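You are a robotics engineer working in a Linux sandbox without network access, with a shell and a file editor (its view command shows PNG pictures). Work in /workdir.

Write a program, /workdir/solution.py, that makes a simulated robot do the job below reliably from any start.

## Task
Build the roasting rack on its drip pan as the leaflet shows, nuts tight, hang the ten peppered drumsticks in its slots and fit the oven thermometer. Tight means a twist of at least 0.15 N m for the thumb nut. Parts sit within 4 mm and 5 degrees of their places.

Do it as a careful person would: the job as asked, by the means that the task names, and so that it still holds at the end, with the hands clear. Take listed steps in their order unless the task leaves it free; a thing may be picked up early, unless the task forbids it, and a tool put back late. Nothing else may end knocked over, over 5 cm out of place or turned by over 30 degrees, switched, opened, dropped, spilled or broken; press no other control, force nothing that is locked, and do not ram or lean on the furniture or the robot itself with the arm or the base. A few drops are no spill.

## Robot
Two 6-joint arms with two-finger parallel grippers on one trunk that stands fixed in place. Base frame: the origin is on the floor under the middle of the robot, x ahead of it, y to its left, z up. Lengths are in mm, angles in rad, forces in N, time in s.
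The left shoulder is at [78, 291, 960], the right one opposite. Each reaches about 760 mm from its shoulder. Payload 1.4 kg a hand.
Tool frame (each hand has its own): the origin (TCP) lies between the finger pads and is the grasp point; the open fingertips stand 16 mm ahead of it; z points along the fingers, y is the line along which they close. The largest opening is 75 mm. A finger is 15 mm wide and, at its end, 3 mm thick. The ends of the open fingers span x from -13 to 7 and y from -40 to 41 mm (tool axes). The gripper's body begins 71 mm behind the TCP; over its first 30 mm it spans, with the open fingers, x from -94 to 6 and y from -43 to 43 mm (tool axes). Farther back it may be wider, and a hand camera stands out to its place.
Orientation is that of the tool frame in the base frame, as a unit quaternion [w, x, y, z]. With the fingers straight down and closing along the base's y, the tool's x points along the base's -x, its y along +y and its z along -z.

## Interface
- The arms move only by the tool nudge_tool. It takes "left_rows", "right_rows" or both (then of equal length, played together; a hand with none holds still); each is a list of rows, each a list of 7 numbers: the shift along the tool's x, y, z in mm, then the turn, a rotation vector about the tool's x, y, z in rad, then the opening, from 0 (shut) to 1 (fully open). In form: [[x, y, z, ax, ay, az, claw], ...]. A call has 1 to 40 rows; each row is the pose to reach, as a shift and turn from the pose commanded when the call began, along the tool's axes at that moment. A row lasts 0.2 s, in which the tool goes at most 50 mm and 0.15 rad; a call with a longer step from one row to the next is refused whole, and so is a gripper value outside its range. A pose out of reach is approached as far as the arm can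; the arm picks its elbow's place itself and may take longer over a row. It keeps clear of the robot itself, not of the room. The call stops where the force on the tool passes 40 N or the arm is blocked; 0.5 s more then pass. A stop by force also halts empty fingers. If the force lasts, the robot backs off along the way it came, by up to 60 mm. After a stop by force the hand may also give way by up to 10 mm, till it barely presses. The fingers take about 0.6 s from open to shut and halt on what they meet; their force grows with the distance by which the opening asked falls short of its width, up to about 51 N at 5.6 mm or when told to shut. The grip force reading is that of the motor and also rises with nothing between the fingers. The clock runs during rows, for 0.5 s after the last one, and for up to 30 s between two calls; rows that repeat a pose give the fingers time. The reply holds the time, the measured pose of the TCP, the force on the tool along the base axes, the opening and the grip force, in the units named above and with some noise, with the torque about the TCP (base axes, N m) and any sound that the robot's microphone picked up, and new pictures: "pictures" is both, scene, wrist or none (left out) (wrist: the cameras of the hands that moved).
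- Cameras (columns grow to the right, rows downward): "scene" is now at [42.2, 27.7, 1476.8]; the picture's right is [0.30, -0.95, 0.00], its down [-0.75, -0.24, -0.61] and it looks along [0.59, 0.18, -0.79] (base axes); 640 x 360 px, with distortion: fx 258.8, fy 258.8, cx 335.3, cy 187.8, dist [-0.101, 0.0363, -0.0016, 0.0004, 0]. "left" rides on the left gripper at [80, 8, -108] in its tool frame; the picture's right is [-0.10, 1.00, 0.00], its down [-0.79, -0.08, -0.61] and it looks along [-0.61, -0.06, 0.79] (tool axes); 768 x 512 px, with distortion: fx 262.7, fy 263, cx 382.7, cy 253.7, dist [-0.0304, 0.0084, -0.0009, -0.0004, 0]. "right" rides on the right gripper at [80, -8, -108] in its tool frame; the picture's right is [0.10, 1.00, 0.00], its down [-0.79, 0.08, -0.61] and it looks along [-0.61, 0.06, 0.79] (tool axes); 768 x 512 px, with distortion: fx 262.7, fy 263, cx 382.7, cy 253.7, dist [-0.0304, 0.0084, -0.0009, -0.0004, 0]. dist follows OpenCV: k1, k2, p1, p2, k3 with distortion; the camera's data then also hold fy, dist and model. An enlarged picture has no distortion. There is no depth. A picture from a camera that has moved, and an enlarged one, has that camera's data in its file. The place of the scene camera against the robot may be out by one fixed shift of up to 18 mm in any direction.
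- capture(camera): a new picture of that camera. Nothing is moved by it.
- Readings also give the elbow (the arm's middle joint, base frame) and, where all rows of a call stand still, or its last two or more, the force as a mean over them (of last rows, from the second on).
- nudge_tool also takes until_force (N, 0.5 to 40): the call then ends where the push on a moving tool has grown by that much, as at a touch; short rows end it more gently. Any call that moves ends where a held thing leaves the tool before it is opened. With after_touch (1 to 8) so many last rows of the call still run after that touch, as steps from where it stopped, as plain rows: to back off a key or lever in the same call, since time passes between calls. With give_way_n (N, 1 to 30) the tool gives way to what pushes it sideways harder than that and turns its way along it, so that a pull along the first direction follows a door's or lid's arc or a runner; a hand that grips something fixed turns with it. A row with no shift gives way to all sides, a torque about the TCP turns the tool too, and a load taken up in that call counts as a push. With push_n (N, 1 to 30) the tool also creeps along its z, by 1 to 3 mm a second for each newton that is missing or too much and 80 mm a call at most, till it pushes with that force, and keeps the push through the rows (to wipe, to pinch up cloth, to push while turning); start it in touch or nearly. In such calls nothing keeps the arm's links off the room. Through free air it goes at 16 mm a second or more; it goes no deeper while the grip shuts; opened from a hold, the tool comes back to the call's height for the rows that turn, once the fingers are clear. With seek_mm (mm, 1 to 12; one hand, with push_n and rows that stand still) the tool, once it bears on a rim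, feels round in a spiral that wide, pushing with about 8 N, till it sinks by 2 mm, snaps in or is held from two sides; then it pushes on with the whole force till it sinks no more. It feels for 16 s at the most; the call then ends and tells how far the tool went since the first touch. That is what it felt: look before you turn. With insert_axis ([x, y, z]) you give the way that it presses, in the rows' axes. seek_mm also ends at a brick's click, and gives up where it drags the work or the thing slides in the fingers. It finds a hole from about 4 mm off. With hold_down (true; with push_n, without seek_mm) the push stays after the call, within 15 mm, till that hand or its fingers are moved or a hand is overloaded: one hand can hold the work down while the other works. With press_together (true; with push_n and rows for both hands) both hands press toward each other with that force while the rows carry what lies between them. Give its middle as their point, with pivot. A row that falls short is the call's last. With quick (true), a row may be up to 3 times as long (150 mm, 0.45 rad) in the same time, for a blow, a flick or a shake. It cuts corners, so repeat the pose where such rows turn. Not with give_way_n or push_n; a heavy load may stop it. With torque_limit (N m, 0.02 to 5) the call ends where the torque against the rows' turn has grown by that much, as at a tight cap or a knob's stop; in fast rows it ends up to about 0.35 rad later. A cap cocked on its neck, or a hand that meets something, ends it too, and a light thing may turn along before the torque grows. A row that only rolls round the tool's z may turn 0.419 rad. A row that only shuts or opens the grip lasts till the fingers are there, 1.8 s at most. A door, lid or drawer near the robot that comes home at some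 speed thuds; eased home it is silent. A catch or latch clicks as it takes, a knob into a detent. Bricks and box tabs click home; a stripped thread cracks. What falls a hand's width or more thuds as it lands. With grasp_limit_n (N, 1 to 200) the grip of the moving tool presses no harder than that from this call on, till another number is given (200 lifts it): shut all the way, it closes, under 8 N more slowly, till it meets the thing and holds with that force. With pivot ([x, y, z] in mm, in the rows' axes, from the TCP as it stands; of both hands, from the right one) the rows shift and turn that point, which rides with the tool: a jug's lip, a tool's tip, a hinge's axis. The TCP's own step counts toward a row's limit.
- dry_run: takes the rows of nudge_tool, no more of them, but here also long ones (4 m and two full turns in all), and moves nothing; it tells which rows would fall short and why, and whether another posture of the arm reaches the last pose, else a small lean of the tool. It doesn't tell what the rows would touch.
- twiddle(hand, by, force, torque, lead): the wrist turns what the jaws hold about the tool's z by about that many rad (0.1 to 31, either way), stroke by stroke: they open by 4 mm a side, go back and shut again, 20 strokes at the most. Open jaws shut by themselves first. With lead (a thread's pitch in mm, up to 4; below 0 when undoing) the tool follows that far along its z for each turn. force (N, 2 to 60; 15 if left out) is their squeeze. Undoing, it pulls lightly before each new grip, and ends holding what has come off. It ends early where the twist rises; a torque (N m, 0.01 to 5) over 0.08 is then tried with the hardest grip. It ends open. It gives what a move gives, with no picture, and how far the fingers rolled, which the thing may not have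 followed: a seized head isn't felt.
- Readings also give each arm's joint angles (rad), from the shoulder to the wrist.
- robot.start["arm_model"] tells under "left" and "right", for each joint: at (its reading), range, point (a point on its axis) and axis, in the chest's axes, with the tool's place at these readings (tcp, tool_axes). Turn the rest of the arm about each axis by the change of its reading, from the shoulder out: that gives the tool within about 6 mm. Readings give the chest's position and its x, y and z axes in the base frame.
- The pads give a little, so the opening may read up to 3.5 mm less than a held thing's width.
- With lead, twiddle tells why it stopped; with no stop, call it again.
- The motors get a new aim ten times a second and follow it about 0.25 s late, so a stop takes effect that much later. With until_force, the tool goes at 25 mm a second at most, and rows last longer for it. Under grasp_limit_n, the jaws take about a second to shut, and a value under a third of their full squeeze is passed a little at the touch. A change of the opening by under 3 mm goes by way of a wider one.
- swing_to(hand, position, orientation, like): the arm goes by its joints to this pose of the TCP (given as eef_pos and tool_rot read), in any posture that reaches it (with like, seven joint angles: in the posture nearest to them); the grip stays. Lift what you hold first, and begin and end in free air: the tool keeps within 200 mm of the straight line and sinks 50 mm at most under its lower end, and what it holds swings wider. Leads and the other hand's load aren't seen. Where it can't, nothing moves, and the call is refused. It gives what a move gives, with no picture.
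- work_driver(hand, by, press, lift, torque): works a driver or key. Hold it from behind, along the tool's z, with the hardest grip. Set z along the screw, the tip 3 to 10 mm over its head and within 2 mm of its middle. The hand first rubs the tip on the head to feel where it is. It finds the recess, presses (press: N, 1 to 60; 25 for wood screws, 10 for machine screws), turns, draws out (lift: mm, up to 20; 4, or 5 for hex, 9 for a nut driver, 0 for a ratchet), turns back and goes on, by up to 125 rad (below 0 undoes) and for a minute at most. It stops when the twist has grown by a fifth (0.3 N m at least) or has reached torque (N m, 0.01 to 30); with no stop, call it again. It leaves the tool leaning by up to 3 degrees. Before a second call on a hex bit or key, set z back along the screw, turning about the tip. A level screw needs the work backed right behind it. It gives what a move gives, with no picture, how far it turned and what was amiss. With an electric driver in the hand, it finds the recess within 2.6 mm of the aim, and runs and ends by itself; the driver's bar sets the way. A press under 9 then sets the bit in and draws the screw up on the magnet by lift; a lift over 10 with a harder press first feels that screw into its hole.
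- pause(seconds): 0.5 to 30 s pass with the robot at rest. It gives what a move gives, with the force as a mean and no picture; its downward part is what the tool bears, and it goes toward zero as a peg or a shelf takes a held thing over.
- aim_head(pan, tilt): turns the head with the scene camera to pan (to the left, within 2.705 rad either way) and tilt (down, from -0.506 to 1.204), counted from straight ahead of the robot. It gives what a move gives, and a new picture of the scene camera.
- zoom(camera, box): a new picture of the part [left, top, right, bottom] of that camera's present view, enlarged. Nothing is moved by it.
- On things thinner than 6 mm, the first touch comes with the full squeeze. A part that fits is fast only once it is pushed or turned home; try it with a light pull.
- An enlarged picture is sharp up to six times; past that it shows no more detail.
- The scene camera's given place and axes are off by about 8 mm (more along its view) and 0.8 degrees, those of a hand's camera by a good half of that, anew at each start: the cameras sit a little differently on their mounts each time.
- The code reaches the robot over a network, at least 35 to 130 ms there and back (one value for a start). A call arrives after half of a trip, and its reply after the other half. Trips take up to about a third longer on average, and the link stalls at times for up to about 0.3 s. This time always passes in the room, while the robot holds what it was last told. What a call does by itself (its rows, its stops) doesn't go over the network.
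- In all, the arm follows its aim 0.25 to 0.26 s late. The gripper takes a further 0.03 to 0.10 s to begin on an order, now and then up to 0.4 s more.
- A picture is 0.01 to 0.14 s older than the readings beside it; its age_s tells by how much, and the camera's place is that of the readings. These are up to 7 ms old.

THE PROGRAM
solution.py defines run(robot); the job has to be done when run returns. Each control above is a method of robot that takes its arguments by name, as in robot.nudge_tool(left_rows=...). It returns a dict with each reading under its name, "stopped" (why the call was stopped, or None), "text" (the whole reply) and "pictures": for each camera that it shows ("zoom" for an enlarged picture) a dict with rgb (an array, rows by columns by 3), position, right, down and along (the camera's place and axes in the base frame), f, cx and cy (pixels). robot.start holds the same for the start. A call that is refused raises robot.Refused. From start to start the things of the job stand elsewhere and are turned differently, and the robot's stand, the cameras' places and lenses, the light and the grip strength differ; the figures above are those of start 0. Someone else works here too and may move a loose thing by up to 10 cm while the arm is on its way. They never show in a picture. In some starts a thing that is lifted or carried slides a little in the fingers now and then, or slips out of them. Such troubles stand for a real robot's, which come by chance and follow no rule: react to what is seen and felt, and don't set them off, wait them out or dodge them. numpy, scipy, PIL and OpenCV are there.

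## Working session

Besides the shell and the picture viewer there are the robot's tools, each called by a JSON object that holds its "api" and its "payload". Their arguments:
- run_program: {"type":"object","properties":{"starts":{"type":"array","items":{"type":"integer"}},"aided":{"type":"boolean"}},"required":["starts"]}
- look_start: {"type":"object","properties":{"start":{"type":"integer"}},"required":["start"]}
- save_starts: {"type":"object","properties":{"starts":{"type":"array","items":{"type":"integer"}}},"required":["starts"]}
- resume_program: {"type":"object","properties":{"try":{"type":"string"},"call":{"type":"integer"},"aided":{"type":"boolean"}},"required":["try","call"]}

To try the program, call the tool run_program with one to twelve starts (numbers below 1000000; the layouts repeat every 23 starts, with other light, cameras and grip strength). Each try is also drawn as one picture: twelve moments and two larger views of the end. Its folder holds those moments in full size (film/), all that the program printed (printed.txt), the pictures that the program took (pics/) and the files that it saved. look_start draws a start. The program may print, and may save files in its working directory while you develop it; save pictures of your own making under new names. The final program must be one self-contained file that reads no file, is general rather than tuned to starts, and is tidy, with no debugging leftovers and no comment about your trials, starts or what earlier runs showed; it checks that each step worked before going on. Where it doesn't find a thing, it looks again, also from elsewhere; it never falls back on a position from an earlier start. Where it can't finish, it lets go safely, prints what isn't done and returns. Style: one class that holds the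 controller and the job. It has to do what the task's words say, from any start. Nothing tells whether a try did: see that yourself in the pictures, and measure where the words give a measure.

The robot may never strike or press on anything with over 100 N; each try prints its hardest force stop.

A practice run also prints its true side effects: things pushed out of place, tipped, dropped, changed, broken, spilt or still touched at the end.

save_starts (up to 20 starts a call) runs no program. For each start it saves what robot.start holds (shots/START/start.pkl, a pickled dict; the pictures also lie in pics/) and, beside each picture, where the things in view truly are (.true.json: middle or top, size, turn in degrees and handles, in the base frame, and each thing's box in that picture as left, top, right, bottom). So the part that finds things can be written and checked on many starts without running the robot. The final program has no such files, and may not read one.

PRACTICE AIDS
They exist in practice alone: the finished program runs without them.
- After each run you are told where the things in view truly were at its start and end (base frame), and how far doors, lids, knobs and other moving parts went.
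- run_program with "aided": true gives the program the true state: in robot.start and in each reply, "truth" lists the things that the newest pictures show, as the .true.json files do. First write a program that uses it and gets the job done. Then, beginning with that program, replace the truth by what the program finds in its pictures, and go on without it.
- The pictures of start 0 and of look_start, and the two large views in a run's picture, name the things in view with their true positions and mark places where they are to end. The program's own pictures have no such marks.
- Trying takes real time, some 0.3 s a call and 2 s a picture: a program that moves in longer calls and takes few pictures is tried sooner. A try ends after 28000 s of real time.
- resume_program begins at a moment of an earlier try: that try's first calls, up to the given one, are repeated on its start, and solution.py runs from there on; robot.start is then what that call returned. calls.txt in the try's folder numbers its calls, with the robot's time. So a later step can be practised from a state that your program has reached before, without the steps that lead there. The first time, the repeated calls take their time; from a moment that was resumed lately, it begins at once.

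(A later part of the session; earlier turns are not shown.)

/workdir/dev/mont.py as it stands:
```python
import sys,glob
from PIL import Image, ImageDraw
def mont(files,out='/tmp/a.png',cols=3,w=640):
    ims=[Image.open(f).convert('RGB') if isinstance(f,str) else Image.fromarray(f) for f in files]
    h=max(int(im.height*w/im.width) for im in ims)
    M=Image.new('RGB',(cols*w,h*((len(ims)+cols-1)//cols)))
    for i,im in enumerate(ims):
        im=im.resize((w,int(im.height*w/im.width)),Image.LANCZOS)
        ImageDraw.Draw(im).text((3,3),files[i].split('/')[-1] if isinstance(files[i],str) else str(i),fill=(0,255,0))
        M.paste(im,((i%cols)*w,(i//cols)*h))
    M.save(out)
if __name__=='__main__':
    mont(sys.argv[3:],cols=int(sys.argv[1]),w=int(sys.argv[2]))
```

```bash
cd /workdir/dev; cat dbg.py mk.py x9.py ed.py; cat mock.py | head -150
```

```text
import pickle, base64, zlib, time, traceback, os
np.set_printoptions(precision=1,suppress=True,linewidth=170)
LAY={0: [440, 495, 635, -286], 1: [440, 395, 609, -346], 2: [440, 495, 635, -196], 3: [440, 395, 619, -311], 4: [440, 445, 530, -255], 5: [490, 495, 289, -444], 6: [390, 395, 541, -346], 7: [390, 495, 269, -222], 8: [490, 395, 669, -457], 9: [490, 395, 657, -372], 10: [490, 345, 781, -470], 11: [490, 345, 324, -424], 12: [490, 295, 326, -383], 13: [490, 395, 496, -505], 14: [440, 345, 269, -382], 15: [490, 295, 571, -380], 16: [490, 345, 766, -437], 17: [490, 395, 683, -329], 18: [390, 445, 606, -130], 19: [490, 345, 670, -356]}
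LAST=['']
def _logged(f):
    def g(*a,**k):
        r=f(*a,**k); LAST[0]='%d %.2f'%(r.hits,r.share); return r
    return g
fit_edges=_logged(fit_edges); refit=_logged(refit)
class TimeUp(BaseException): pass
class Debug(RackBuilder):
    cap=1e9; keeping=True
    def layout(s):
        k=np.array([v for nm in('plate','therm') for v in ([t['centre'] for t in s.truth if nm in t['name']]+[[np.nan]*3])[0][:2]])
        n=min(LAY,key=lambda n:np.nansum(np.abs(k-LAY[n]))); return n if np.nansum(np.abs(k-LAY[n]))<6 else -1
    def __init__(s,robot):
        s.n=0; s.t=0; s.tag=''; s.pending=[]; s.logf=open('log.txt','w'); os.makedirs('v',exist_ok=True); s.truth={}; s.true_pan=None
        if robot.start['t']<1:
            RackBuilder.__init__(s,robot)
            for t in s.truth:
                if 'plate' in t['name']: s.true_pan=np.array([t['centre'][0],t['centre'][1]-365,0])
        s.robot=robot; s.troubles=(Trouble,robot.Refused)
        for st in RESUME:
            st=pickle.loads(zlib.decompress(base64.b64decode(st)))
            if all(np.linalg.norm(st['arms'][h].read[:3,3]-robot.start[h+'_eef_pos'])<1.5 for h in HANDS) and abs(st['t']-robot.start['t'])<60:
                s.__dict__.update(st); s.note(robot.start); s.say('resumed at',s.n)
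                for p in s.parts: p.kind=globals()[p.kind.upper()]
                break
        else:
            assert not RESUME or robot.start['t']<1,'no state'
    def say(s,*a):
        print('[%d %.0fs]'%(s.n,s.t),*a,file=s.logf,flush=True)
    def note(s,r):
        s.t=r.get('t',s.t)
        if r.get('truth'): s.truth=r['truth']
        return RackBuilder.note(s,r)
    def call(s,control,**k):
        s.flush()
        if s.t>s.cap: raise TimeUp
        try: r=RackBuilder.call(s,control,**k)
        except s.robot.Refused as e: s.say('  REFUSED',control,str(e)[:200]); raise
        s.n+=1
        extra=[l[:230] for l in r['text'].split('\n') if l and not l.startswith(('t:','left_','right_','chest','head','left joints allow','right joints allow','picture','Picture'))]
        if control not in('capture','zoom','aim_head') and (r.get('stopped') or extra): s.say('  !',control,extra or r.get('stopped'))
        return r
    def keep(s,v,cam):
        if s.keeping: s.pending.append((v,cam,s.n,s.tag))
        return v
    def flush(s):
        for v,cam,n,tag in s.pending:
            d=dict(png=cv2.imencode('.jpg',v.image[...,::-1],[1,95])[1],focal=v.focal,centre=v.centre,pose=v.pose,cam=cam,tag=tag,t=s.t,gains=s.gains[cam],mask=None if v.mask is None else cv2.imencode('.png',v.mask)[1])
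            if cam in HANDS: a=s.arms[cam]; d.update(tool=s.tool(cam),width=a.width,hold=None if a.part is None else (a.part.kind.name,inverse(s.tool(cam))@s.held(cam)))
            d['parts']=[(p.kind.name,p.pose) for p in s.parts if p.pose is not None]; d['extra']=getattr(v,'extra',[])
            pickle.dump(d,open('v/%04d.pkl'%n,'wb'))
        s.pending=[]
    def mark(s,kind,pose):
        if s.pending: s.pending[-1][0].extra=getattr(s.pending[-1][0],'extra',[])+[(kind.name,pose)]
    def picture(s,c): return s.keep(RackBuilder.picture(s,c),c)
    def enlarged(s,c,*a,**k): return s.keep(RackBuilder.enlarged(s,c,*a,**k),c)
    def panorama(s,*a,**k): return s.keep(RackBuilder.panorama(s,*a,**k),'scene')
    def desc(s,k,p): return '%s t%.0f y%.0f'%(middle_of(k,p).round(1),np.arccos(np.clip(p[2,2],-1,1))/DEG,np.arctan2(p[1,2],p[0,2])/DEG)
    def hl(s,T): return 'h%d l%d r%d'%(heading_of(T)/DEG,np.arctan2(-T[2,0],-T[2,2])/DEG,np.arcsin(T[2,1])/DEG)
    def overview(s,kinds):
        RackBuilder.overview(s,kinds)
        for k in kinds: s.say('stock',k.name,' '.join(s.desc(k,p.pose) for p in s.known(k)))
    def take_stock(s,view,kind,spots):
        m=s.missing(kind); RackBuilder.take_stock(s,view,kind,spots)
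        if m!=s.missing(kind) and view.image.shape[1]==768: s.say('  hand found',kind.name,s.desc(kind,s.parts[-1].pose))
    def balance(s,c,v): RackBuilder.balance(s,c,v); s.say('gains',c,(s.gains[c]*100).round())
    def move_pan(s,m): RackBuilder.move_pan(s,m); s.say('PAN',s.pan[:2,3],'%.2f'%(turn_of(s.pan[:3,:3])[2]/DEG))
    def aim_hand(s,p,*a):
        h=RackBuilder.aim_hand(s,p,*a); s.say('  aim_hand',np.round(p),h); return h
    def fit(s,kind,place):
        s.tag=kind.name; s.say('STEP',kind.name,place); RackBuilder.fit(s,kind,place)
    def pick_up(s,move):
        part=move.part
        s.say('PICK',move.hand,part.kind.name,s.desc(part.kind,part.pose),'at',move.height,'d%.0f'%np.linalg.norm(placed(part.pose,[move.height*UP])[0]-move.tool[:3,3]),s.hl(move.tool),'->',move.place[:3,3].round(),'t%d'%(np.arccos(np.clip(move.place[2,2],-1,1))/DEG),s.hl(move.end))
        r=RackBuilder.pick_up(s,move); s.rep(move.hand,'  picked %s'%r); return r
    def close_look(s,hand,part):
        r=RackBuilder.close_look(s,hand,part); s.say('  close',r,s.desc(part.kind,part.pose)); return r
    def check_hold(s,hand,*a,**k):
        h=inverse(s.tool(hand))@s.held(hand); v=RackBuilder.check_hold(s,hand,*a,**k); p=s.arms[hand].hold; d=difference(p,h); kind=s.arms[hand].part.kind
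        s.mark(kind,s.tool(hand)@p); s.say('  hold',LAST[0],d[:3],d[3:]/DEG,'w',s.arms[hand].width,'tilt %.1f'%(np.arccos(np.clip((s.tool(hand)@p)[2,2],-1,1))/DEG)); return v
    def plumb(s,hand,tool,a,b,*r,**k):
        A=s.arms[hand]; pt=np.r_[FINGERTIP,1] if A.part is None else A.hold[:,3]; p0=((s.tool(hand)-tool)@pt)[:3]
        RackBuilder.plumb(s,hand,tool,a,b,*r,**k)
        if b<a: s.say('  plumb %.0f>%.0f'%(a,b),'aim',(tool@pt)[:2],'from',p0,'to',((s.tool(hand)-tool)@pt)[:3],'F',A.force.round())
    def sight_mouth(s,hand,view,place):
        p=RackBuilder.sight_mouth(s,hand,view,place); s.say('  mouth',LAST[0],(p-place)[:3,3])
        if s.pending: s.pending[-1][0].extra=[('mouth '+s.arms[hand].part.kind.name,p)]
        return p
    def sight_site(s):
        m,v=RackBuilder.sight_site(s); s.say('  site',LAST[0],m[:2,3],'%.2f'%(turn_of(m[:3,:3])[2]/DEG)); return m,v
    def true(s,name,near=None):
        out=[((np.array(t['centre'])-s.true_pan).tolist(),t['yaw'],t['tilt']) for t in s.truth if name in t['name']] if s.true_pan is not None else []
        return out if near is None else sorted(out,key=lambda o:np.linalg.norm(o[0]-near))[:1]
    def sight_plate(s,hand,view):
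        pose=s.held(hand); r=RackBuilder.sight_plate(s,hand,view); p=s.held(hand); d=difference(p,pose); s.mark(PLATE,p)
        s.say('  plate',LAST[0],p[:3,3],(turn_of(p[:3,:3])/DEG*100).round()/100,'moved',d[:3],d[3:]/DEG,'top %.1f'%(r[:,2].max()-923)); return r
    def sight_fitted(s,part,camera,view):
        f=RackBuilder.sight_fitted(s,part,camera,view); s.mark(part.kind,f.pose); d=difference(f.pose,part.pose)
        s.say('  fitted',part.kind.name,camera,f.hits,'%.2f'%f.share,f.pose[:3,3],'off',d[:3],d[3:]/DEG,'TRUE',s.true(part.kind.name,part.pose[:3,3])); return f
    def learn_errors(s,hand,slopes,fit):
        T=s.tool(hand); RackBuilder.learn_errors(s,hand,slopes,fit); d=difference(s.tool(hand),T)
        s.say('  look',hand,fit.hits,'%.2f'%fit.share,d[:3],d[3:]/DEG)
    def look(s,hand,*a,**k):
        v=RackBuilder.look(s,hand,*a,**k)
        if not v.matched: s.say('  look',hand,'UNMATCHED')
        return v
    def settle(s,hand,goal,tol,tips=((0,0,10),),**k):
        n=s.n; RackBuilder.settle(s,hand,goal,tol,tips,**k)
        if tol and s.n-n>1: s.say('  settle',s.n-n,(placed(s.tool(hand),tips)-placed(goal,tips))[0])
    def recover(s):
        tb=traceback.format_exc().split('\n'); s.say('RECOVER',tb[-2],[l.split(', in ')[-1] for l in tb if ', in ' in l]); RackBuilder.recover(s)
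    def stroke_plan(s,nut):
        p=RackBuilder.stroke_plan(s,nut); s.say('  strokes',p.hand,'lean %d from %d span %d'%(p.lean/DEG,p.first/DEG,(p.first-p.last)/DEG)); return p
    def follow(s,hand,path,*a,**k):
        RackBuilder.follow(s,hand,path,*a,**k)
        if k.get('press'): s.say('    crank',len(path),placed(s.tool(hand),[FINGERTIP])[0],'F',s.arms[hand].force.round())
    def stroke(s,plan,nut,idle=None):
        s.rounds=[]; r=RackBuilder.stroke(s,plan,nut,idle); s.say('  stroke','idle' if idle is None else nut.tight,' | '.join(s.rounds[:-1])); return r
    def go_round(s,plan,nut,start,end,step,**k):
        aside=RackBuilder.go_round(s,plan,nut,start,end,step,**k); a=s.arms[plan.hand]
        s.rounds.append('T%d lag%.0f a%.1f w%.1f'%(a.torque[2]*100,(heading_of(s.tool(plan.hand))-end+np.pi)%(2*np.pi)/DEG-180,aside,a.width)); return aside
    def rep(s,hand,tag,goal=None):
        a=s.arms[hand]; T=s.tool(hand); d=None if goal is None else difference(T,goal)
        s.say(tag,hand,T[:3,3],*(() if goal is None else ('off',d[:3],d[3:]/DEG)),'F',a.force,'w',a.width)
    def checkpoint(s,name):
        s.call('pause',seconds=0.5)
        st={k:v for k,v in s.__dict__.items() if k not in('robot','logf','pending','truth','troubles','cap')}
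        for p in s.parts: p.kind=p.kind.name
        blob=pickle.dumps(st)
        for p in s.parts: p.kind=globals()[p.kind.upper()]
        open('cp_%s.txt'%name,'w').write(base64.b64encode(zlib.compress(blob)).decode()); s.say('CHECKPOINT',name,s.n)
    def steps(s,steps):
        for kind,place in steps:
            if not s.done(kind,place): s.insist(s.fit,kind,place)
def run(robot):
    t0=time.time(); s=Debug(robot)
    try: experiment(s)
    except TimeUp: s.say('TIME UP')
    except Exception:
        s.say(traceback.format_exc()); print(traceback.format_exc()[-300:])
    s.flush(); s.say('END real %.0f cpu %.0f'%(time.time()-t0,time.process_time()))
import sys,glob
src=''.join(open(f).read() for f in sorted(glob.glob('/workdir/src/[a-y]_*.py')))
if len(sys.argv)==1: out=src+open('/workdir/src/z_run.py').read()
else:
    st=[open(f).read() for p in sys.argv[2:] for f in glob.glob('/workdir/runs/'+p)]
    out=src+'RESUME=%r\n'%st+open('/workdir/dev/dbg.py').read()+open('/workdir/dev/'+sys.argv[1]).read()
compile(out,'solution.py','exec'); open('/workdir/solution.py','w').write(out)
import time; print(time.strftime('%H:%M'),len(out.split('\n')),'lines')
def phase(s,steps,cap,name):
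    s.cap=cap
    try: s.steps(steps); s.checkpoint(name); return True
    except TimeUp: s.say('PHASE TIME UP',name)
    except s.troubles as e: s.say('PHASE FAILED',name,e)
    s.cap=s.t+100; RackBuilder.recover(s)
def experiment(s):
    global CRANK_RADIUS,CRANK_PUSH
    n=s.layout(); s.say('layout',n); s.cap=750
    CRANK_RADIUS,CRANK_PUSH={1:(8.5,6),9:(8.5,12),10:(8.5,6),4:(8.5,12),17:(6,12),12:(7.5,4)}.get(n,(7.5,8)); s.say('crank',CRANK_RADIUS,CRANK_PUSH)
    s.insist(s.get_ready); s.say('leaflet',s.leaflet[:2,3]); s.steps(STEPS[:5]); s.checkpoint('plate')
    phase(s,[STEPS[k] for k in ((5,8,6,7) if n%2 else (8,5,7,6))],min(s.t+600,1050),'nuts')
    phase(s,STEPS[9:19],s.t+420,'hung'); s.say(s.true('drum'))
    phase(s,STEPS[19:],s.t+200,'all'); s.cap=s.t+60; s.inspect(); s.say(s.true('drum'),s.true('therm'))
def sub(f,a,b,cnt=1):
    f='/workdir/src/'+f if '/' not in f else f
    s=open(f).read(); assert a in s,(f,a); open(f,'w').write(s.replace(a,b) if cnt==0 else s.replace(a,b,cnt))
def swap(f,start,end,new):
    f='/workdir/src/'+f if '/' not in f else f
    s=open(f).read(); i=s.index(start); j=s.index(end,i+1) if end else len(s); open(f,'w').write(s[:i]+new+s[j:])
from load import *
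def desc(p): return '%s t%d y%d'%(middle_of(p.kind,p.pose).round().astype(int),np.arccos(np.clip(p.pose[2,2],-1,1))/DEG,np.arctan2(p.pose[1,2],p.pose[0,2])/DEG)
def hl(T): return 'h%d l%d r%d'%(heading_of(T)/DEG,np.arctan2(-T[2,0],-T[2,2])/DEG,np.arcsin(T[2,1])/DEG)
PANS={0:(440,130),1:(440,30),2:(440,130),3:(440,30),4:(440,80),5:(490,130),6:(390,30),7:(390,130),8:(490,30),9:(490,30),10:(490,-20),11:(490,-20),12:(490,-70),13:(490,30),14:(440,-20),15:(490,-70),16:(490,-20),17:(490,30),18:(390,80),19:(490,-20)}
class MockRobot:
    class Refused(Exception): pass
    def __init__(s):
        s.start=pickle.load(open('/workdir/shots/0/start.pkl','rb')); s.t=0; s.n=0; s.w={h:75. for h in HANDS}; s.between={h:0 for h in HANDS}; s.seated=lambda:False
        s.pose={h:frame(s.start[h+'_eef_pos'],Rotation.from_quat(np.roll(s.start[h+'_tool_rot'],-1)).as_matrix()) for h in HANDS}
    def reply(s):
        r=dict(t=s.t,stopped=None,text=''); s.n+=1
        for h in HANDS:
            r.update({h+'_eef_pos':s.pose[h][:3,3],h+'_tool_rot':np.roll(Rotation.from_matrix(s.pose[h][:3,:3]).as_quat(),1),h+'_gripper_width':s.w[h],h+'_ft_force':[0,0,0],h+'_wrist_torque':[0,0,0.5*(20<s.w[h]<25)]})
        return r
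    def nudge_tool(s,**k):
        json.dumps(k)
        for h in HANDS:
            rows=k.get(h+'_rows')
            if rows:
                rows=np.array(rows); assert len(rows)<=40 and np.isfinite(rows).all()
                w=max(rows[-1,6]*75,s.between[h]); s.t+=0.2*len(rows)+0.6+0.8*(abs(w-s.w[h])>1)
                s.pose[h]=s.pose[h]@frame(rows[-1,:3],turn(rows[-1,3:6])); s.w[h]=w
        r=s.reply()
        if 'torque_limit' in k and s.seated(): r['stopped']='torque'
        return r
    def pause(s,seconds): s.t+=seconds; return s.reply()
    def swing_to(s,**k): json.dumps(k); return s.reply()
import load;  load.friction_play=lambda t:0*t; load.load_lead=lambda j,l:0*j
THERM={4:(176,-253,762,85,-100),6:(175,-354,762,90,59),0:(185.3,-417.4,753,162,179),1:(201.5,-374.4,761.8,89,4),2:(174.6,-346.4,767.9,65,-140),3:(145.2,-340.8,777.7,64,179),7:(-82.3,-356.9,772.8,73,0),11:(-195.3,-416.7,762,93,-156),12:(-151.3,-283.5,771.7,91,69),14:(-144,-364,777.7,64,-8),16:(302.4,-422.6,762,87,-17),18:(191.9,-188.4,761.9,92,137)}
LEAF={0:(231,-28,8),1:(275,-4,-2.5),3:(231,-52,-1),5:(235,0,-4),6:(247,-60,3.5),7:(231,-28,-2.5),9:(267,-64,11),11:(267,0,-16),12:(223,-68,-1),14:(275,-36,-1),16:(243,-32,8),18:(207,4,2)}
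def leaf(v): x,y,a=LEAF.get(v.n,(225,-30,0)); return frame((x,y,742),spin(2,a*DEG)@spin(1,-60*DEG))
load.find_leaflet=leaf
class Mock(RackBuilder):
    quiet=False
    def __init__(s,n,nuts=()):
        RackBuilder.__init__(s,MockRobot()); s.n=n; s.nuts=nuts; s.pics=0; s.picks={}
        for a in s.arms.values(): a.errors[18:24]=0
    def say(s,*a):
        if not s.quiet: print('   [%ds]'%s.robot.t,*a)
    def sight_site(s): s.pics+=1; return inverse(s.site)@frame((*PANS[s.n],0)),Record(error=np.eye(4),n=s.n)
    def balance(s,*a): pass
    def face(s,p): s.pics+=1; return Record(pose=frame((-400,0,1480)))
    def sight_mouth(s,h,v,p): s.pics+=1; return p
    def calibrate(s,h): pass
    def look(s,h,*a,**k): s.pics+=1
    def survey(s,p): s.pics+=2; return Record()
    def sight_plate(s,h,v): s.pics+=1; p=s.held(h); return placed(p,HOLES*np.sign(p[0,0]))
    def sight_fitted(s,part,c,v): s.pics+=1; return Record(share=1,pose=part.pose)
    def close_look(s,h,p,*a,**k): s.pics+=2; return True
    def check_hold(s,*a,**k): s.pics+=2; return Record(pose=s.camera(a[0]))
    def tighten(s,nut,goal):
        t=s.robot.t; p=s.stroke_plan(nut)
        RackBuilder.tighten(s,nut,goal); s.say('   strokes',p.hand,'lean %d from %d span %d'%(p.lean/DEG,p.first/DEG,(p.first-p.last)/DEG),'%ds'%(s.robot.t-t))
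    def recover(s):
        import traceback; s.say('RECOVER',traceback.format_exc().split('\n')[-2],[l.split(', in ')[-1] for l in traceback.format_exc().split('\n') if ', in ' in l]); RackBuilder.recover(s)
    def overview(s,kinds):
        def add(k,p): s.parts.append(Record(kind=k,pose=p,fitted=False,tight=False,allowance=0))
        if PLATE in kinds:
            add(PLATE,frame((0,365,764.5))); add(POST,frame((116,-367,750)))
            for x in(-35,30):
                for y in(-335,-400): add(LEG,frame((x,y,750)))
            for x in(-141,-65,-3,73,134):
                for k in(-1,1): add(DRUMSTICK,posed(DRUMSTICK,np.array([x,k*232,768.5]),spin(2,-k*np.pi/2)@spin(1,93*DEG)))
        if THERMOMETER in kinds and s.missing(THERMOMETER):
            t=[t for t in truth0(s.n) if 'therm' in t['name']][0]; A=spin(2,(t['yaw']+180)*DEG)@spin(1,t['tilt']*DEG)
            q=THERM.get(s.n)
            add(THERMOMETER,posed(THERMOMETER,np.array(q[:3]),spin(2,q[4]*DEG)@spin(1,q[3]*DEG)) if q else frame(np.array(t['centre'])-[*PANS[s.n],0]-40*A[:,2],A))
        if NUT in kinds and s.missing(NUT):
            rs=np.random.default_rng(s.n); nuts=list(s.nuts)
            for p in pickle.load(open('/workdir/dev/nuts.pkl','rb')).get(s.n,[]) if not nuts else (): add(NUT,p)
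            while s.missing(NUT):
                x,y,t,yaw=nuts.pop() if nuts else (rs.uniform(-190,200),rs.uniform(-500,-295),rs.choice([0,0,90,90,180]),rs.uniform(0,360))
                g=750 if abs(x)<170 and abs(y)<440 else 740
                if s.nuts or distances(np.array([[x,y,g+10.]]),s.boxes(skip=('ground',)))[0]>25: add(NUT,posed(NUT,np.array([x,y,g+{0:10,180:5,90:12}[t]]),spin(2,yaw*DEG)@spin(1,t*DEG)))
    def pick_up(s,move):
        s.robot.between[move.hand]=move.width-1; part=move.part; s.picks[part.kind.name]=s.picks.get(part.kind.name,0)+1
        if part.kind.name in SHOW: s.say('pick',move.hand,part.kind.name,desc(part),'at',move.height,hl(move.tool),'->',(move.place[:3,3]).round(),'t%d'%(np.arccos(move.place[2,2])/DEG),hl(move.end))
        return RackBuilder.pick_up(s,move)
    def draw_back(s,h): s.robot.between[h]=23 if s.parts and any(p.kind is NUT and p.fitted and not p.tight for p in s.parts) else 0; RackBuilder.draw_back(s,h)
    def stroke(s,plan,*a): s.robot.between[plan.hand]=23; return RackBuilder.stroke(s,plan,*a)
    def spin_down(s,h,*a): s.robot.between[h]=0; RackBuilder.spin_down(s,h,*a); s.say('   crank',hl(s.tool(h)))
SHOW=('nut','drumstick','thermometer')
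NUTS={1:[(82,-337,0,0),(136,-315,0,0),(-19,-474,0,0),(-85,-493,0,0)],5:[(-141,-326,0,0),(68,-303,0,0),(-57,-443,0,0),(206,-374,180,0)],7:[(183,-331,0,0),(90,-476,0,0),(-20,-486,0,0),(-181,-415,90,180)],
      10:[(-42,-491,0,0),(-176,-448,0,0),(190,-420,0,0),(85,-395,0,0)],16:[(79,-320,0,0),(-129,-481,0,0),(64,-458,0,0),(-2,-399,0,0)],18:[(132,-307,0,0),(134,-444,0,0),(-121,-408,0,0),(0,-445,0,0)]}
if __name__=='__main__':
  for n in map(int,sys.argv[1:]):
    t=time.time(); b=Mock(n,NUTS.get(n,())); print(n,PANS[n])
    b.work()
    print('   sim %ds calls %d pics %d cpu %ds'%(b.robot.t,b.robot.n,b.pics,time.time()-t),b.picks,flush=True)
```

```bash
cd /workdir/runs; ls | tail -15; echo; grep -v "look \|  site" 017_start27/log.txt | cut -c1-220 | head -70
```

```text
016_start1
016_start2
016_start3
017_start23
017_start24
017_start27
017_start28
017_start30
017_start31
017_start32
017_start33
017_start35
017_start39
017_start40
017_start41

[0 0s] layout 4
[0 0s] crank 8.5 12
[5 11s] gains scene [103. 100. 100.]
[5 11s] PAN [0. 0.] 0.00
[14 16s] stock plate [ -0.2 364.1 763.9] t0 y-90
[14 16s] stock drumstick [-140.5 -234.1  768.1] t93 y88 [  -3.9 -233.4  768.2] t93 y87 [ -63.2 -233.6  768.2] t93 y94 [-143.8  229.6  768.4] t93 y-86 [ 132.6 -233.   768.2] t93 y87 [  73.5 -233.   768.2] t93 y93 [-65.1 2
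[14 16s] stock leg [ -33.9 -401.6  897.7] t1 y133 [  30.4 -400.9  897.8] t0 y-112 [  30.6 -336.1  897.8] t0 y110 [ -34.  -336.6  897.8] t0 y134
[14 16s] stock post [ 115.5 -367.2  817.9] t0 y179
[14 16s] stock thermometer [213.6 145.8 762.9] t77 y94
[25 67s] gains left [ 97. 100. 100.]
[39 96s] gains right [125. 100. 103.]
[40 102s] leaflet [223. -52.]
[40 102s] STEP leg (np.float64(143.0), np.float64(45.0), 754.0)
[40 102s] PICK right leg [  30.4 -400.9  897.8] t0 y-112 at 115.0 d6 h-1 l20 r0 -> [-143.  -45.  754.] t0 h90 l20 r0
[43 107s]   close True [  44.  -388.8  893.3] t4 y90
[43 107s]   picked False right [  26.9 -401.7  928.5] F [-5.5  0.7  0.6] w 27.5
[43 107s] PICK right leg [ -33.9 -401.6  897.7] t1 y133 at 115.0 d6 h0 l20 r0 -> [-143.  -45.  754.] t0 h90 l20 r0
[46 110s]   close True [ -34.5 -401.4  898.5] t0 y142
[50 118s]   picked True right [ -37.1 -399.9  941.5] F [-1.  -1.1 -4.1] w 11.3
[53 124s]   hold 40 0.43 [-0.5  0.3 -0.4] [-0.1 -0.4 -0.3] w 11.3 tilt 0.5
[54 124s]   mouth 62 0.67 [-0.4  0.3 -1. ]
[58 135s]   settle 3 [0.3 0.7 1.1]
[59 137s]   plumb 29>18 aim [-143.4  -44.7] from [ 0.3  0.7 30.2] to [-1.7 -0.4 19.1] F [0. 0. 1.]
[60 138s]   plumb 18>6 aim [-143.4  -44.7] from [-1.7 -0.4 19.1] to [-2.  -0.2  5.5] F [ 0. -0.  1.]
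[61 139s]   plumb 6>-6 aim [-143.4  -44.7] from [-2.  -0.2  5.5] to [-1.9  0.   1.3] F [ 0. -0.  7.]
[64 143s] PICK left leg [-143.  -45.  902.] t0 y0 at 115.0 d6 h-90 l29 r0 -> [143.  45. 754.] t0 h0 l29 r0
[68 154s]   close True [-142.9  -44.8  902. ] t0 y178
[72 164s]   picked True left [-141.7  -41.9  945.3] F [ 0.2  0.7 -3.8] w 11.3
[75 168s]   hold 84 0.89 [ 2.  -0.5 -1.3] [ 0.3  0.8 -0.1] w 11.3 tilt 1.0
[76 168s]   mouth 69 0.75 [ 1.1  0.4 -1.1]
[80 178s]   settle 3 [-0.5 -0.8 -0.8]
[81 180s]   plumb 29>18 aim [144.1  45.4] from [-0.5 -0.8 28.3] to [ 5.5 -2.  26.6] F [ 6. -3.  7.]
[85 189s]   settle 3 [ 0.6 -0.6  0.3]
[86 191s]   plumb 29>18 aim [144.6  45.6] from [ 0.6 -0.6 29.4] to [ 4.8 -2.3 26.8] F [ 8. -4.  7.]
[90 200s]   settle 3 [ 0.1  0.3 -0.3]
[91 202s]   plumb 29>18 aim [143.9  45.9] from [ 0.1  0.3 28.8] to [-2.8 -1.3 20.2] F [ 1. -1.  2.]
[92 203s]   plumb 18>6 aim [143.9  45.9] from [-2.8 -1.3 20.2] to [-2.8 -1.4  6.7] F [ 0. -0.  2.]
[93 205s]   plumb 6>-6 aim [143.9  45.9] from [-2.8 -1.4  6.7] to [-2.9 -1.3  0.5] F [ 8. -4.  8.]
[98 209s]   fitted leg left 41 0.62 [143.1  45.6 753.9] off [-1.   0.2 -0.1] [ 0.   0.  -0.2] TRUE [([143.0, 46.0, 837.0], 90.0, 0)]
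[98 209s] STEP leg (np.float64(143.0), np.float64(-45.0), 754.0)
[98 209s] PICK right leg [ -34.  -336.6  897.8] t0 y134 at 115.0 d6 h0 l20 r0 -> [-143.  -45.  754.] t0 h90 l20 r0
[102 221s]   close True [ -35.3 -336.3  898.7] t0 y84
[105 229s]   settle 2 [0.4 0.3 0.6]
[107 232s]   picked True right [ -37.4 -334.9  942.2] F [ 0.5  0.2 -3.4] w 11.3
[110 236s]   hold 80 0.86 [-1.  -0.1  0.9] [-0.1 -0.7 -0.6] w 11.3 tilt 0.3
[111 236s]   mouth 67 0.73 [-0.4  0.4 -1.1]
[115 246s]   settle 3 [ 1.1 -0.1  0.6]
[116 248s]   plumb 29>18 aim [-143.4  -44.6] from [ 1.1 -0.1 29.7] to [-1.7 -0.6 18.5] F [ 1. -2.  2.]
[117 250s]   plumb 18>6 aim [-143.4  -44.6] from [-1.7 -0.6 18.5] to [-2.5  0.   5.9] F [ 2. -1.  3.]
[118 251s]   plumb 6>-6 aim [-143.4  -44.6] from [-2.5  0.   5.9] to [-2.1  0.4  2. ] F [ 2. -1.  7.]
[121 255s] PICK left leg [-143.  -45.  902.] t0 y0 at 115.0 d6 h-90 l40 r0 -> [143. -45. 754.] t0 h0 l40 r0
[125 266s]   close True [-143.   -44.6  901.8] t0 y173
[129 275s]   picked True left [-142.9  -40.9  945.5] F [-0.9 -0.4 -4.5] w 11.3
[132 279s]   hold 37 0.39 [-1.2  0.2  1.2] [-0.1 -0.4 -0.1] w 11.3 tilt 0.1
[133 279s]   mouth 64 0.70 [ 1.9 -0.4 -1.1]
[137 290s]   settle 3 [ 0.3  0.2 -0.3]
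[138 291s]   plumb 29>18 aim [144.9 -45.4] from [ 0.3  0.2 28.8] to [-0.7 -0.5 18.1] F [-0.  1.  2.]
[139 293s]   plumb 18>6 aim [144.9 -45.4] from [-0.7 -0.5 18.1] to [-1.2 -1.4  6.2] F [-2.  1.  3.]
[140 294s]   plumb 6>-6 aim [144.9 -45.4] from [-1.2 -1.4  6.2] to [ 0.2 -1.3  1.8] F [ 3. -2.  6.]
[145 298s]   fitted leg left 56 0.72 [144.7 -45.4 754. ] off [-0.2 -0.  -0. ] [-0.  -0.3  0.7] TRUE [([143.0, -45.0, 837.0], 90.0, 0)]
[145 298s] STEP leg (np.float64(-143.0), np.float64(45.0), 754.0)
[145 298s] PICK right leg [  30.6 -336.1  897.8] t0 y110 at 115.0 d6 h0 l30 r0 -> [-143.   45.  754.] t0 h90 l29 r0
[149 311s]   close True [  29.5 -336.   898.7] t0 y79
[153 320s]   picked True right [  25.9 -337.8  941. ] F [-0.1  0.7 -4.1] w 11.3
[156 324s]   hold 34 0.36 [-0.8 -0.5  1.2] [ 0.2 -0.5 -0.4] w 11.3 tilt 0.4
[157 324s]   mouth 63 0.68 [-0.7 -1.1 -0.9]
[161 334s]   settle 3 [1.  1.  1.4]
[162 336s]   plumb 29>18 aim [-143.7   43.9] from [ 1.   1.  30.5] to [-1.9  1.2 18.9] F [ 1. -1.  2.]
[163 338s]   plumb 18>6 aim [-143.7   43.9] from [-1.9  1.2 18.9] to [-2.3  1.5  6.4] F [0. 0. 2.]
[164 339s]   plumb 6>-6 aim [-143.7   43.9] from [-2.3  1.5  6.4] to [-1.9  2.7  1.7] F [2. 0. 6.]
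```

```bash
cd /workdir/runs; grep -v "look \|  site" 017_start41/log.txt | cut -c1-220 | head -70; ls 017_start41
```

```text
[0 0s] layout 18
[0 0s] crank 7.5 8
[5 10s] gains scene [ 90. 100. 109.]
[5 10s] PAN [0. 0.] 0.00
[17 15s] stock plate [ -0.3 361.7 763.6] t0 y66
[17 15s] stock drumstick [  -4.5 -233.9  768.1] t93 y87 [ -63.8 -233.9  768.1] t93 y94 [-141.2 -234.1  768.1] t93 y88 [  72.7 -233.6  768.2] t93 y93 [-143.7  228.1  768.2] t93 y-86 [-65.  228.3 768.2] t93 y-94 [ 131.8 -2
[17 15s] stock leg [  29.4 -400.7  897.8] t0 y-163 [  29.7 -336.1  897.7] t0 y132 [ -35.1 -336.2  897.7] t0 y131 [ -35.  -401.1  897.7] t1 y134
[17 15s] stock post [ 114.5 -367.6  817.9] t0 y-167
[17 15s] stock thermometer [ 192.1 -188.5  762. ] t92 y137
[28 64s] gains left [ 96. 100. 109.]
[40 89s] gains right [125. 100. 109.]
[41 95s] leaflet [211.   4.]
[41 95s] STEP leg (np.float64(143.0), np.float64(45.0), 754.0)
[41 95s] PICK right leg [  29.4 -400.7  897.8] t0 y-163 at 115.0 d6 h1 l20 r0 -> [-143.  -45.  754.] t0 h90 l20 r0
[45 100s]   close True [  28.2 -390.3  900.2] t4 y120
[49 111s]   settle 3 [23.6  5.8 47. ]
[50 112s] RECOVER <run_path>.Trouble: the fingers shut to 0.0 mm on a leg ['insist', 'fit', 'fit', 'push_in', 'bring', 'pick_up', 'pick_up']
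[53 118s] STEP leg (np.float64(143.0), np.float64(45.0), 754.0)
[53 118s] PICK right leg [ -35.1 -336.2  897.7] t0 y131 at 115.0 d6 h0 l20 r0 -> [-143.  -45.  754.] t0 h90 l20 r0
[57 124s]   close True [ -40.3 -326.8  904.3] t5 y139
[57 124s]   picked False right [ -38.7 -335.3  914.3] F [4.6 0.6 9.9] w 28.1
[57 124s] PICK left leg [ -40.3 -326.8  904.3] t5 y139 at 115.0 d6 h-84 l43 r3 -> [143.  45. 754.] t0 h0 l40 r0
[63 140s] RECOVER <run_path>.Trouble: a leg is no longer where it was ['insist', 'fit', 'fit', 'push_in', 'bring', 'pick_up', 'pick_up', 'close_look', 'close_look']
[64 148s] STEP leg (np.float64(143.0), np.float64(45.0), 754.0)
[76 151s] stock leg [  28.2 -390.3  900.2] t4 y120 [  29.7 -336.1  897.7] t0 y132 [ -35.  -401.1  897.7] t1 y134 [206.4 -23.  746. ] t90 y91
[76 151s] PICK right leg [ -35.  -401.1  897.7] t1 y134 at 115.0 d6 h0 l20 r0 -> [-143.  -45.  754.] t0 h90 l20 r0
[80 161s]   close True [ -44.  -399.3  899.5] t2 y152
[84 172s]   settle 3 [-0.7 -0.2 -0.5]
[86 176s]   picked True right [ -46.2 -399.7  943.3] F [-3.2  1.4 -4.9] w 11.2
[89 179s]   hold 41 0.44 [0.2 0.1 2.1] [-0.1  0.6 -0.5] w 11.2 tilt 1.0
[90 179s]   mouth 59 0.64 [-0.5  0.  -1. ]
[94 190s]   settle 3 [0.1 0.  0.2]
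[95 191s]   plumb 29>18 aim [-143.5  -45. ] from [ 0.1  0.  29.3] to [-0.6  2.8 19.4] F [4. 4. 2.]
[96 193s]   plumb 18>6 aim [-143.5  -45. ] from [-0.6  2.8 19.4] to [-1.4  3.1  6.9] F [ 2. -0.  3.]
[97 194s]   plumb 6>-6 aim [-143.5  -45. ] from [-1.4  3.1  6.9] to [-1.1  3.3  1.8] F [2. 1. 8.]
[100 198s] PICK left leg [-143.  -45.  902.] t0 y0 at 115.0 d6 h-90 l20 r0 -> [143.  45. 754.] t0 h0 l20 r0
[104 210s]   close True [-143.   -45.7  900.2] t0 y88
[108 220s]   settle 3 [ 1.4 -2.2  1.9]
[110 224s]   picked True left [-143.6  -47.   946.1] F [ 1.2  1.2 -4.2] w 11.1
[113 228s]   hold 65 0.87 [-0.8 -0.5 -1.6] [ 0.4 -0.5  0.1] w 11.1 tilt 0.7
[114 228s]   mouth 61 0.66 [ 0.6  0.5 -0.9]
[117 234s]   plumb 29>18 aim [143.6  45.5] from [-0.3  0.4 28.3] to [ 0.4 -0.2 17.7] F [ 8. -4.  0.]
[118 235s]   plumb 18>6 aim [143.6  45.5] from [ 0.4 -0.2 17.7] to [ 0.5 -0.3  5.8] F [ 0. -2.  2.]
[119 237s]   plumb 6>-6 aim [143.6  45.5] from [ 0.5 -0.3  5.8] to [ 0.5 -0.4  0.9] F [10. -4.  9.]
[125 242s]   fitted leg left 48 0.73 [142.9  45.7 754.2] off [-0.7  0.2  0.2] [-0.1 -0.  -0.3] TRUE [([143.0, 45.0, 837.0], 90.0, 0)]
[125 242s] STEP leg (np.float64(143.0), np.float64(-45.0), 754.0)
[125 242s] PICK right leg [  29.7 -336.1  897.7] t0 y132 at 115.0 d6 h0 l40 r0 -> [143. -45. 754.] t0 h0 l40 r0
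[130 254s]   close True [  25.9 -333.3  895.7] t1 y116
[134 264s]   picked True right [  23.4 -338.1  940.9] F [ 0.9 -0.1 -3.1] w 11.2
[137 267s]   hold 42 0.48 [-0.2 -0.4 -0.3] [ 0.   0.3 -0.4] w 11.2 tilt 0.3
[138 267s]   mouth 69 0.75 [ 2.4 -0.  -1.2]
[142 277s]   settle 3 [-0.5  0.1 -3.3]
[143 279s]   plumb 29>18 aim [145.4 -45. ] from [-0.5  0.1 25.8] to [-0.5 -0.2 17.6] F [3. 5. 1.]
[144 280s]   plumb 18>6 aim [145.4 -45. ] from [-0.5 -0.2 17.6] to [-0.4 -0.3  5.2] F [0. 2. 3.]
[145 282s]   plumb 6>-6 aim [145.4 -45. ] from [-0.4 -0.3  5.2] to [ 0.1 -0.1  1.9] F [0. 1. 7.]
[150 285s]   fitted leg right 52 0.67 [144.5 -44.9 754.1] off [-0.9  0.1  0.1] [-0.1  0.   0. ] TRUE [([143.0, -45.0, 837.0], -90.0, 0)]
[150 285s] STEP leg (np.float64(-143.0), np.float64(45.0), 754.0)
[150 285s] PICK right leg [  28.2 -390.3  900.2] t4 y120 at 115.0 d6 h0 l22 r-3 -> [-143.   45.  754.] t0 h90 l20 r0
[154 293s]   close True [  20.9 -400.7  899.2] t1 y147
[154 293s]   picked False right [  17.4 -390.7  921. ] F [4.3 1.7 0.6] w 27.2
[154 293s] PICK right leg [  20.9 -400.7  899.2] t1 y147 at 115.0 d6 h-4 l21 r0 -> [-143.   45.  754.] t0 h90 l20 r0
[158 297s]   close True [  22.2 -399.9  897.8] t3 y155
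[162 306s]   picked True right [  19.3 -402.2  940. ] F [ 1.6 -0.3 -2.7] w 11.2
[165 310s]   hold 37 0.39 [ 2.9  0.6 -0.5] [-0.5  1.6 -0.7] w 11.2 tilt 2.1
[166 310s]   mouth 47 0.56 [-0.4 -1.4 -0.7]
[170 320s]   settle 3 [ 0.9 -0.7 -0. ]
[171 322s]   plumb 29>18 aim [-143.4   43.6] from [ 0.9 -0.7 29.1] to [-0.4  1.1 28.6] F [4. 5. 8.]
[175 331s]   settle 3 [-0.1 -1.6 -0.7]
[176 333s]   plumb 29>18 aim [-143.7   43.8] from [-0.1 -1.6 28.4] to [-0.2 -0.7 28.2] F [5. 6. 8.]
[180 342s]   settle 3 [-0.7  2.  -0. ]
calls.txt
film
film.png
log.txt
pics
printed.txt
solution.py
v
```

```bash
cd /workdir/runs; sed -n 1,60p 017_start41/log.txt | cut -c1-200; cat ../dev/t31.py; cat ../dev/load.py
```

```text
[0 0s] layout 18
[0 0s] crank 7.5 8
[5 10s]   site 199 0.67 [-46.   69.3] 0.96
[5 10s] gains scene [ 90. 100. 109.]
[5 10s] PAN [0. 0.] 0.00
[6 13s]   site 206 0.77 [-0.5 -0.4] 0.11
[17 15s] stock plate [ -0.3 361.7 763.6] t0 y66
[17 15s] stock drumstick [  -4.5 -233.9  768.1] t93 y87 [ -63.8 -233.9  768.1] t93 y94 [-141.2 -234.1  768.1] t93 y88 [  72.7 -233.6  768.2] t93 y93 [-143.7  228.1  768.2] t93 y-86 [-65.  228.3 768.2]
[17 15s] stock leg [  29.4 -400.7  897.8] t0 y-163 [  29.7 -336.1  897.7] t0 y132 [ -35.1 -336.2  897.7] t0 y131 [ -35.  -401.1  897.7] t1 y134
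[17 15s] stock post [ 114.5 -367.6  817.9] t0 y-167
[17 15s] stock thermometer [ 192.1 -188.5  762. ] t92 y137
[20 49s]   look left 305 0.70 [ 1.2 10.3 -4.7] [-0.3 -0.7  1.4]
[22 52s]   look left 183 0.64 [-1.8  3.5 -1.8] [-0.3  0.1  0. ]
[24 57s]   look left 380 0.73 [4.3 1.8 0.7] [-0.1 -0.1  0.1]
[26 61s]   look left 111 0.79 [0.4 1.4 1.8] [ 0.5 -0.4 -0.1]
[28 64s]   look left 257 0.75 [-0.7 -0.5  0.9] [-0.3  0.3  0. ]
[28 64s]   look left 322 0.92 [2.  2.7 3.4] [ 0.1 -0.   0. ]
[28 64s] gains left [ 96. 100. 109.]
[32 74s]   look right 266 0.81 [ 1.3 26.   1.4] [ 1.8 -2.5 -3.9]
[34 78s]   look right 236 0.78 [1.1 1.3 1.3] [ 0.2 -0.3  0.4]
[36 82s]   look right 387 0.71 [ 0.  -0.9 -0.7] [-0.3 -0.3 -0.2]
[38 86s]   look right 202 0.83 [-2.1  2.7 -1.2] [0.2 0.3 0.7]
[40 89s]   look right 236 0.78 [-1.  -0.3 -0.9] [-0.2  0.4 -0. ]
[40 89s]   look right 334 0.95 [2.7 2.7 0.6] [-0.1  0.  -0.2]
[40 89s] gains right [125. 100. 109.]
[41 95s] leaflet [211.   4.]
[41 95s] STEP leg (np.float64(143.0), np.float64(45.0), 754.0)
[41 95s] PICK right leg [  29.4 -400.7  897.8] t0 y-163 at 115.0 d6 h1 l20 r0 -> [-143.  -45.  754.] t0 h90 l20 r0
[44 100s]   site 175 0.79 [0.5 0.1] -0.04
[44 100s]   look right UNMATCHED
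[45 100s]   close True [  28.2 -390.3  900.2] t4 y120
[49 111s]   settle 3 [23.6  5.8 47. ]
[50 112s] RECOVER <run_path>.Trouble: the fingers shut to 0.0 mm on a leg ['insist', 'fit', 'fit', 'push_in', 'bring', 'pick_up', 'pick_up']
[53 118s] STEP leg (np.float64(143.0), np.float64(45.0), 754.0)
[53 118s] PICK right leg [ -35.1 -336.2  897.7] t0 y131 at 115.0 d6 h0 l20 r0 -> [-143.  -45.  754.] t0 h90 l20 r0
[56 124s]   site 169 0.81 [0.5 0.1] -0.06
[56 124s]   look right UNMATCHED
[57 124s]   close True [ -40.3 -326.8  904.3] t5 y139
[57 124s]   picked False right [ -38.7 -335.3  914.3] F [4.6 0.6 9.9] w 28.1
[57 124s] PICK left leg [ -40.3 -326.8  904.3] t5 y139 at 115.0 d6 h-84 l43 r3 -> [143.  45. 754.] t0 h0 l40 r0
[61 138s]   site 63 0.68 [2.6 2.9] 0.28
[61 138s]   look left UNMATCHED
[63 140s]   site 64 0.70 [2.5 2.9] 0.29
[63 140s] RECOVER <run_path>.Trouble: a leg is no longer where it was ['insist', 'fit', 'fit', 'push_in', 'bring', 'pick_up', 'pick_up', 'close_look', 'close_look']
[64 148s] STEP leg (np.float64(143.0), np.float64(45.0), 754.0)
[65 150s]   site 176 0.80 [ 0.3 -0. ] -0.07
[76 151s] stock leg [  28.2 -390.3  900.2] t4 y120 [  29.7 -336.1  897.7] t0 y132 [ -35.  -401.1  897.7] t1 y134 [206.4 -23.  746. ] t90 y91
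[76 151s] PICK right leg [ -35.  -401.1  897.7] t1 y134 at 115.0 d6 h0 l20 r0 -> [-143.  -45.  754.] t0 h90 l20 r0
[79 161s]   site 175 0.79 [0.7 0.2] -0.07
[79 161s]   look right UNMATCHED
[80 161s]   close True [ -44.  -399.3  899.5] t2 y152
[84 172s]   settle 3 [-0.7 -0.2 -0.5]
[86 176s]   picked True right [ -46.2 -399.7  943.3] F [-3.2  1.4 -4.9] w 11.2
[88 179s]   look right 182 0.76 [-1.2 -0.6 -1.1] [-0.3  0.2  0.1]
[89 179s]   hold 41 0.44 [0.2 0.1 2.1] [-0.1  0.6 -0.5] w 11.2 tilt 1.0
[90 179s]   mouth 59 0.64 [-0.5  0.  -1. ]
[94 190s]   settle 3 [0.1 0.  0.2]
[95 191s]   plumb 29>18 aim [-143.5  -45. ] from [ 0.1  0.  29.3] to [-0.6  2.8 19.4] F [4. 4. 2.]
[96 193s]   plumb 18>6 aim [-143.5  -45. ] from [-0.6  2.8 19.4] to [-1.4  3.1  6.9] F [ 2. -0.  3.]
[97 194s]   plumb 6>-6 aim [-143.5  -45. ] from [-1.4  3.1  6.9] to [-1.1  3.3  1.8] F [2. 1. 8.]
from load import *
run=sys.argv[1]; ims=[]
for a in sys.argv[3:]:
    if ':' in a: run,a=a.split(':')
    im=drawn(V(run,int(a))); k=min(640/im.shape[1],427/im.shape[0]); im=cv2.resize(im,None,fx=k,fy=k,interpolation=cv2.INTER_AREA)
    ims.append(cv2.copyMakeBorder(im,0,427,0,640,0)[:427,:640])
c=int(sys.argv[2])
while len(ims)%c: ims.append(ims[0]*0)
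cv2.imwrite('/tmp/a.png',np.vstack([np.hstack(ims[i:i+c]) for i in range(0,len(ims),c)])[...,::-1])
import glob,pickle,sys,json,time
sys.path.insert(0,'/workdir/dev')
from mont import mont
_src=''.join(open(f).read() for f in sorted(glob.glob('/workdir/src/[a-y]_*.py')))
exec(compile(_src,'src','exec'))
np.set_printoptions(precision=2,suppress=True,linewidth=170)
def truth0(s):
    return json.load(open(f'/workdir/shots/{s}/pics/000_scene.true.json'))['things']
def dots(view,X,k=1,col=(0,255,0),im=None,r=6):
    im=cv2.resize(view.image,None,fx=k,fy=k,interpolation=cv2.INTER_CUBIC) if im is None else im
    for u in (project(view,np.asarray(X)[:,:3])+0.5)*k-0.5:
        if np.abs(u).max()<5000: cv2.circle(im,(int(round(u[0]*8)),int(round(u[1]*8))),r,col,-1,cv2.LINE_AA,3)
    return im
class Fake:
    def __init__(s,start): s.start=start; s.next=None
    def __getattr__(s,n):
        if n.startswith('__'): raise AttributeError(n)
        return lambda **k:s.next
def V(run,n):
    d=pickle.load(open(glob.glob(f'/workdir/runs/{run}/v/{n:04d}.pkl')[0],'rb')); im=np.ascontiguousarray(cv2.imdecode(d['png'],1)[...,::-1])
    v=make_view(dict(rgb=im,f=d['focal'],cx=d['centre'][0],cy=d['centre'][1]),d['pose'],d.get('gains',1.0))
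    v.__dict__.update({k:d[k] for k in d if k in('cam','tag','tool','width','t','hold','parts','extra','gains')}); v.n=n
    if d['mask'] is not None: v.mask=cv2.imdecode(d['mask'],0)
    return v
def VS(run,tag=None):
    out=[]
    for f in sorted(glob.glob(f'/workdir/runs/{run}/v/*.pkl')):
        d=pickle.load(open(f,'rb'))
        if tag is None or tag in d['tag']: out.append((int(f[-8:-4]),d['cam'],d['tag'],round(d['focal'])))
    return out
def CP(run,name):
    import base64,zlib
    b=RackBuilder.__new__(RackBuilder); b.__dict__.update(pickle.loads(zlib.decompress(base64.b64decode(open(glob.glob(f'/workdir/runs/{run}/cp_{name}.txt')[0]).read()))))
    for p in getattr(b,'parts',[]): p.kind=globals()[p.kind.upper()]
    return b
def label(v,im=None):
    im=(v.image if im is None else im).copy(); cv2.putText(im,'%d %s'%(v.n,v.tag),(30,22),0,0.7,(0,255,0),2); return im
def outline_on(v,kind,pose,im,col=(0,255,0),k=1):
    return dots(v,edges_at(pose,kind.outline(placed(inverse(pose),[v.pose[:3,3]])[0],2.5)),k,col,im,r=6)
def drawn(v):
    im=v.image.copy()
    for name,p in v.parts: outline_on(v,globals()[name.upper()],p,im)
    if getattr(v,'hold',None): outline_on(v,globals()[v.hold[0].upper()],v.tool@v.hold[1],im,(0,255,255))
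    for name,p in getattr(v,'extra',[]):
        if name.startswith('mouth'):
            k=globals()[name[6:].upper()]; m=shifted(p,k.depth*UP); dots(v,edges_at(m,k.mouth(placed(inverse(m),[v.pose[:3,3]])[0],1.5)),1,(255,0,255),im); continue
        outline_on(v,globals()[name.upper()],p,im,(255,0,255))
    return label(v,im)
```

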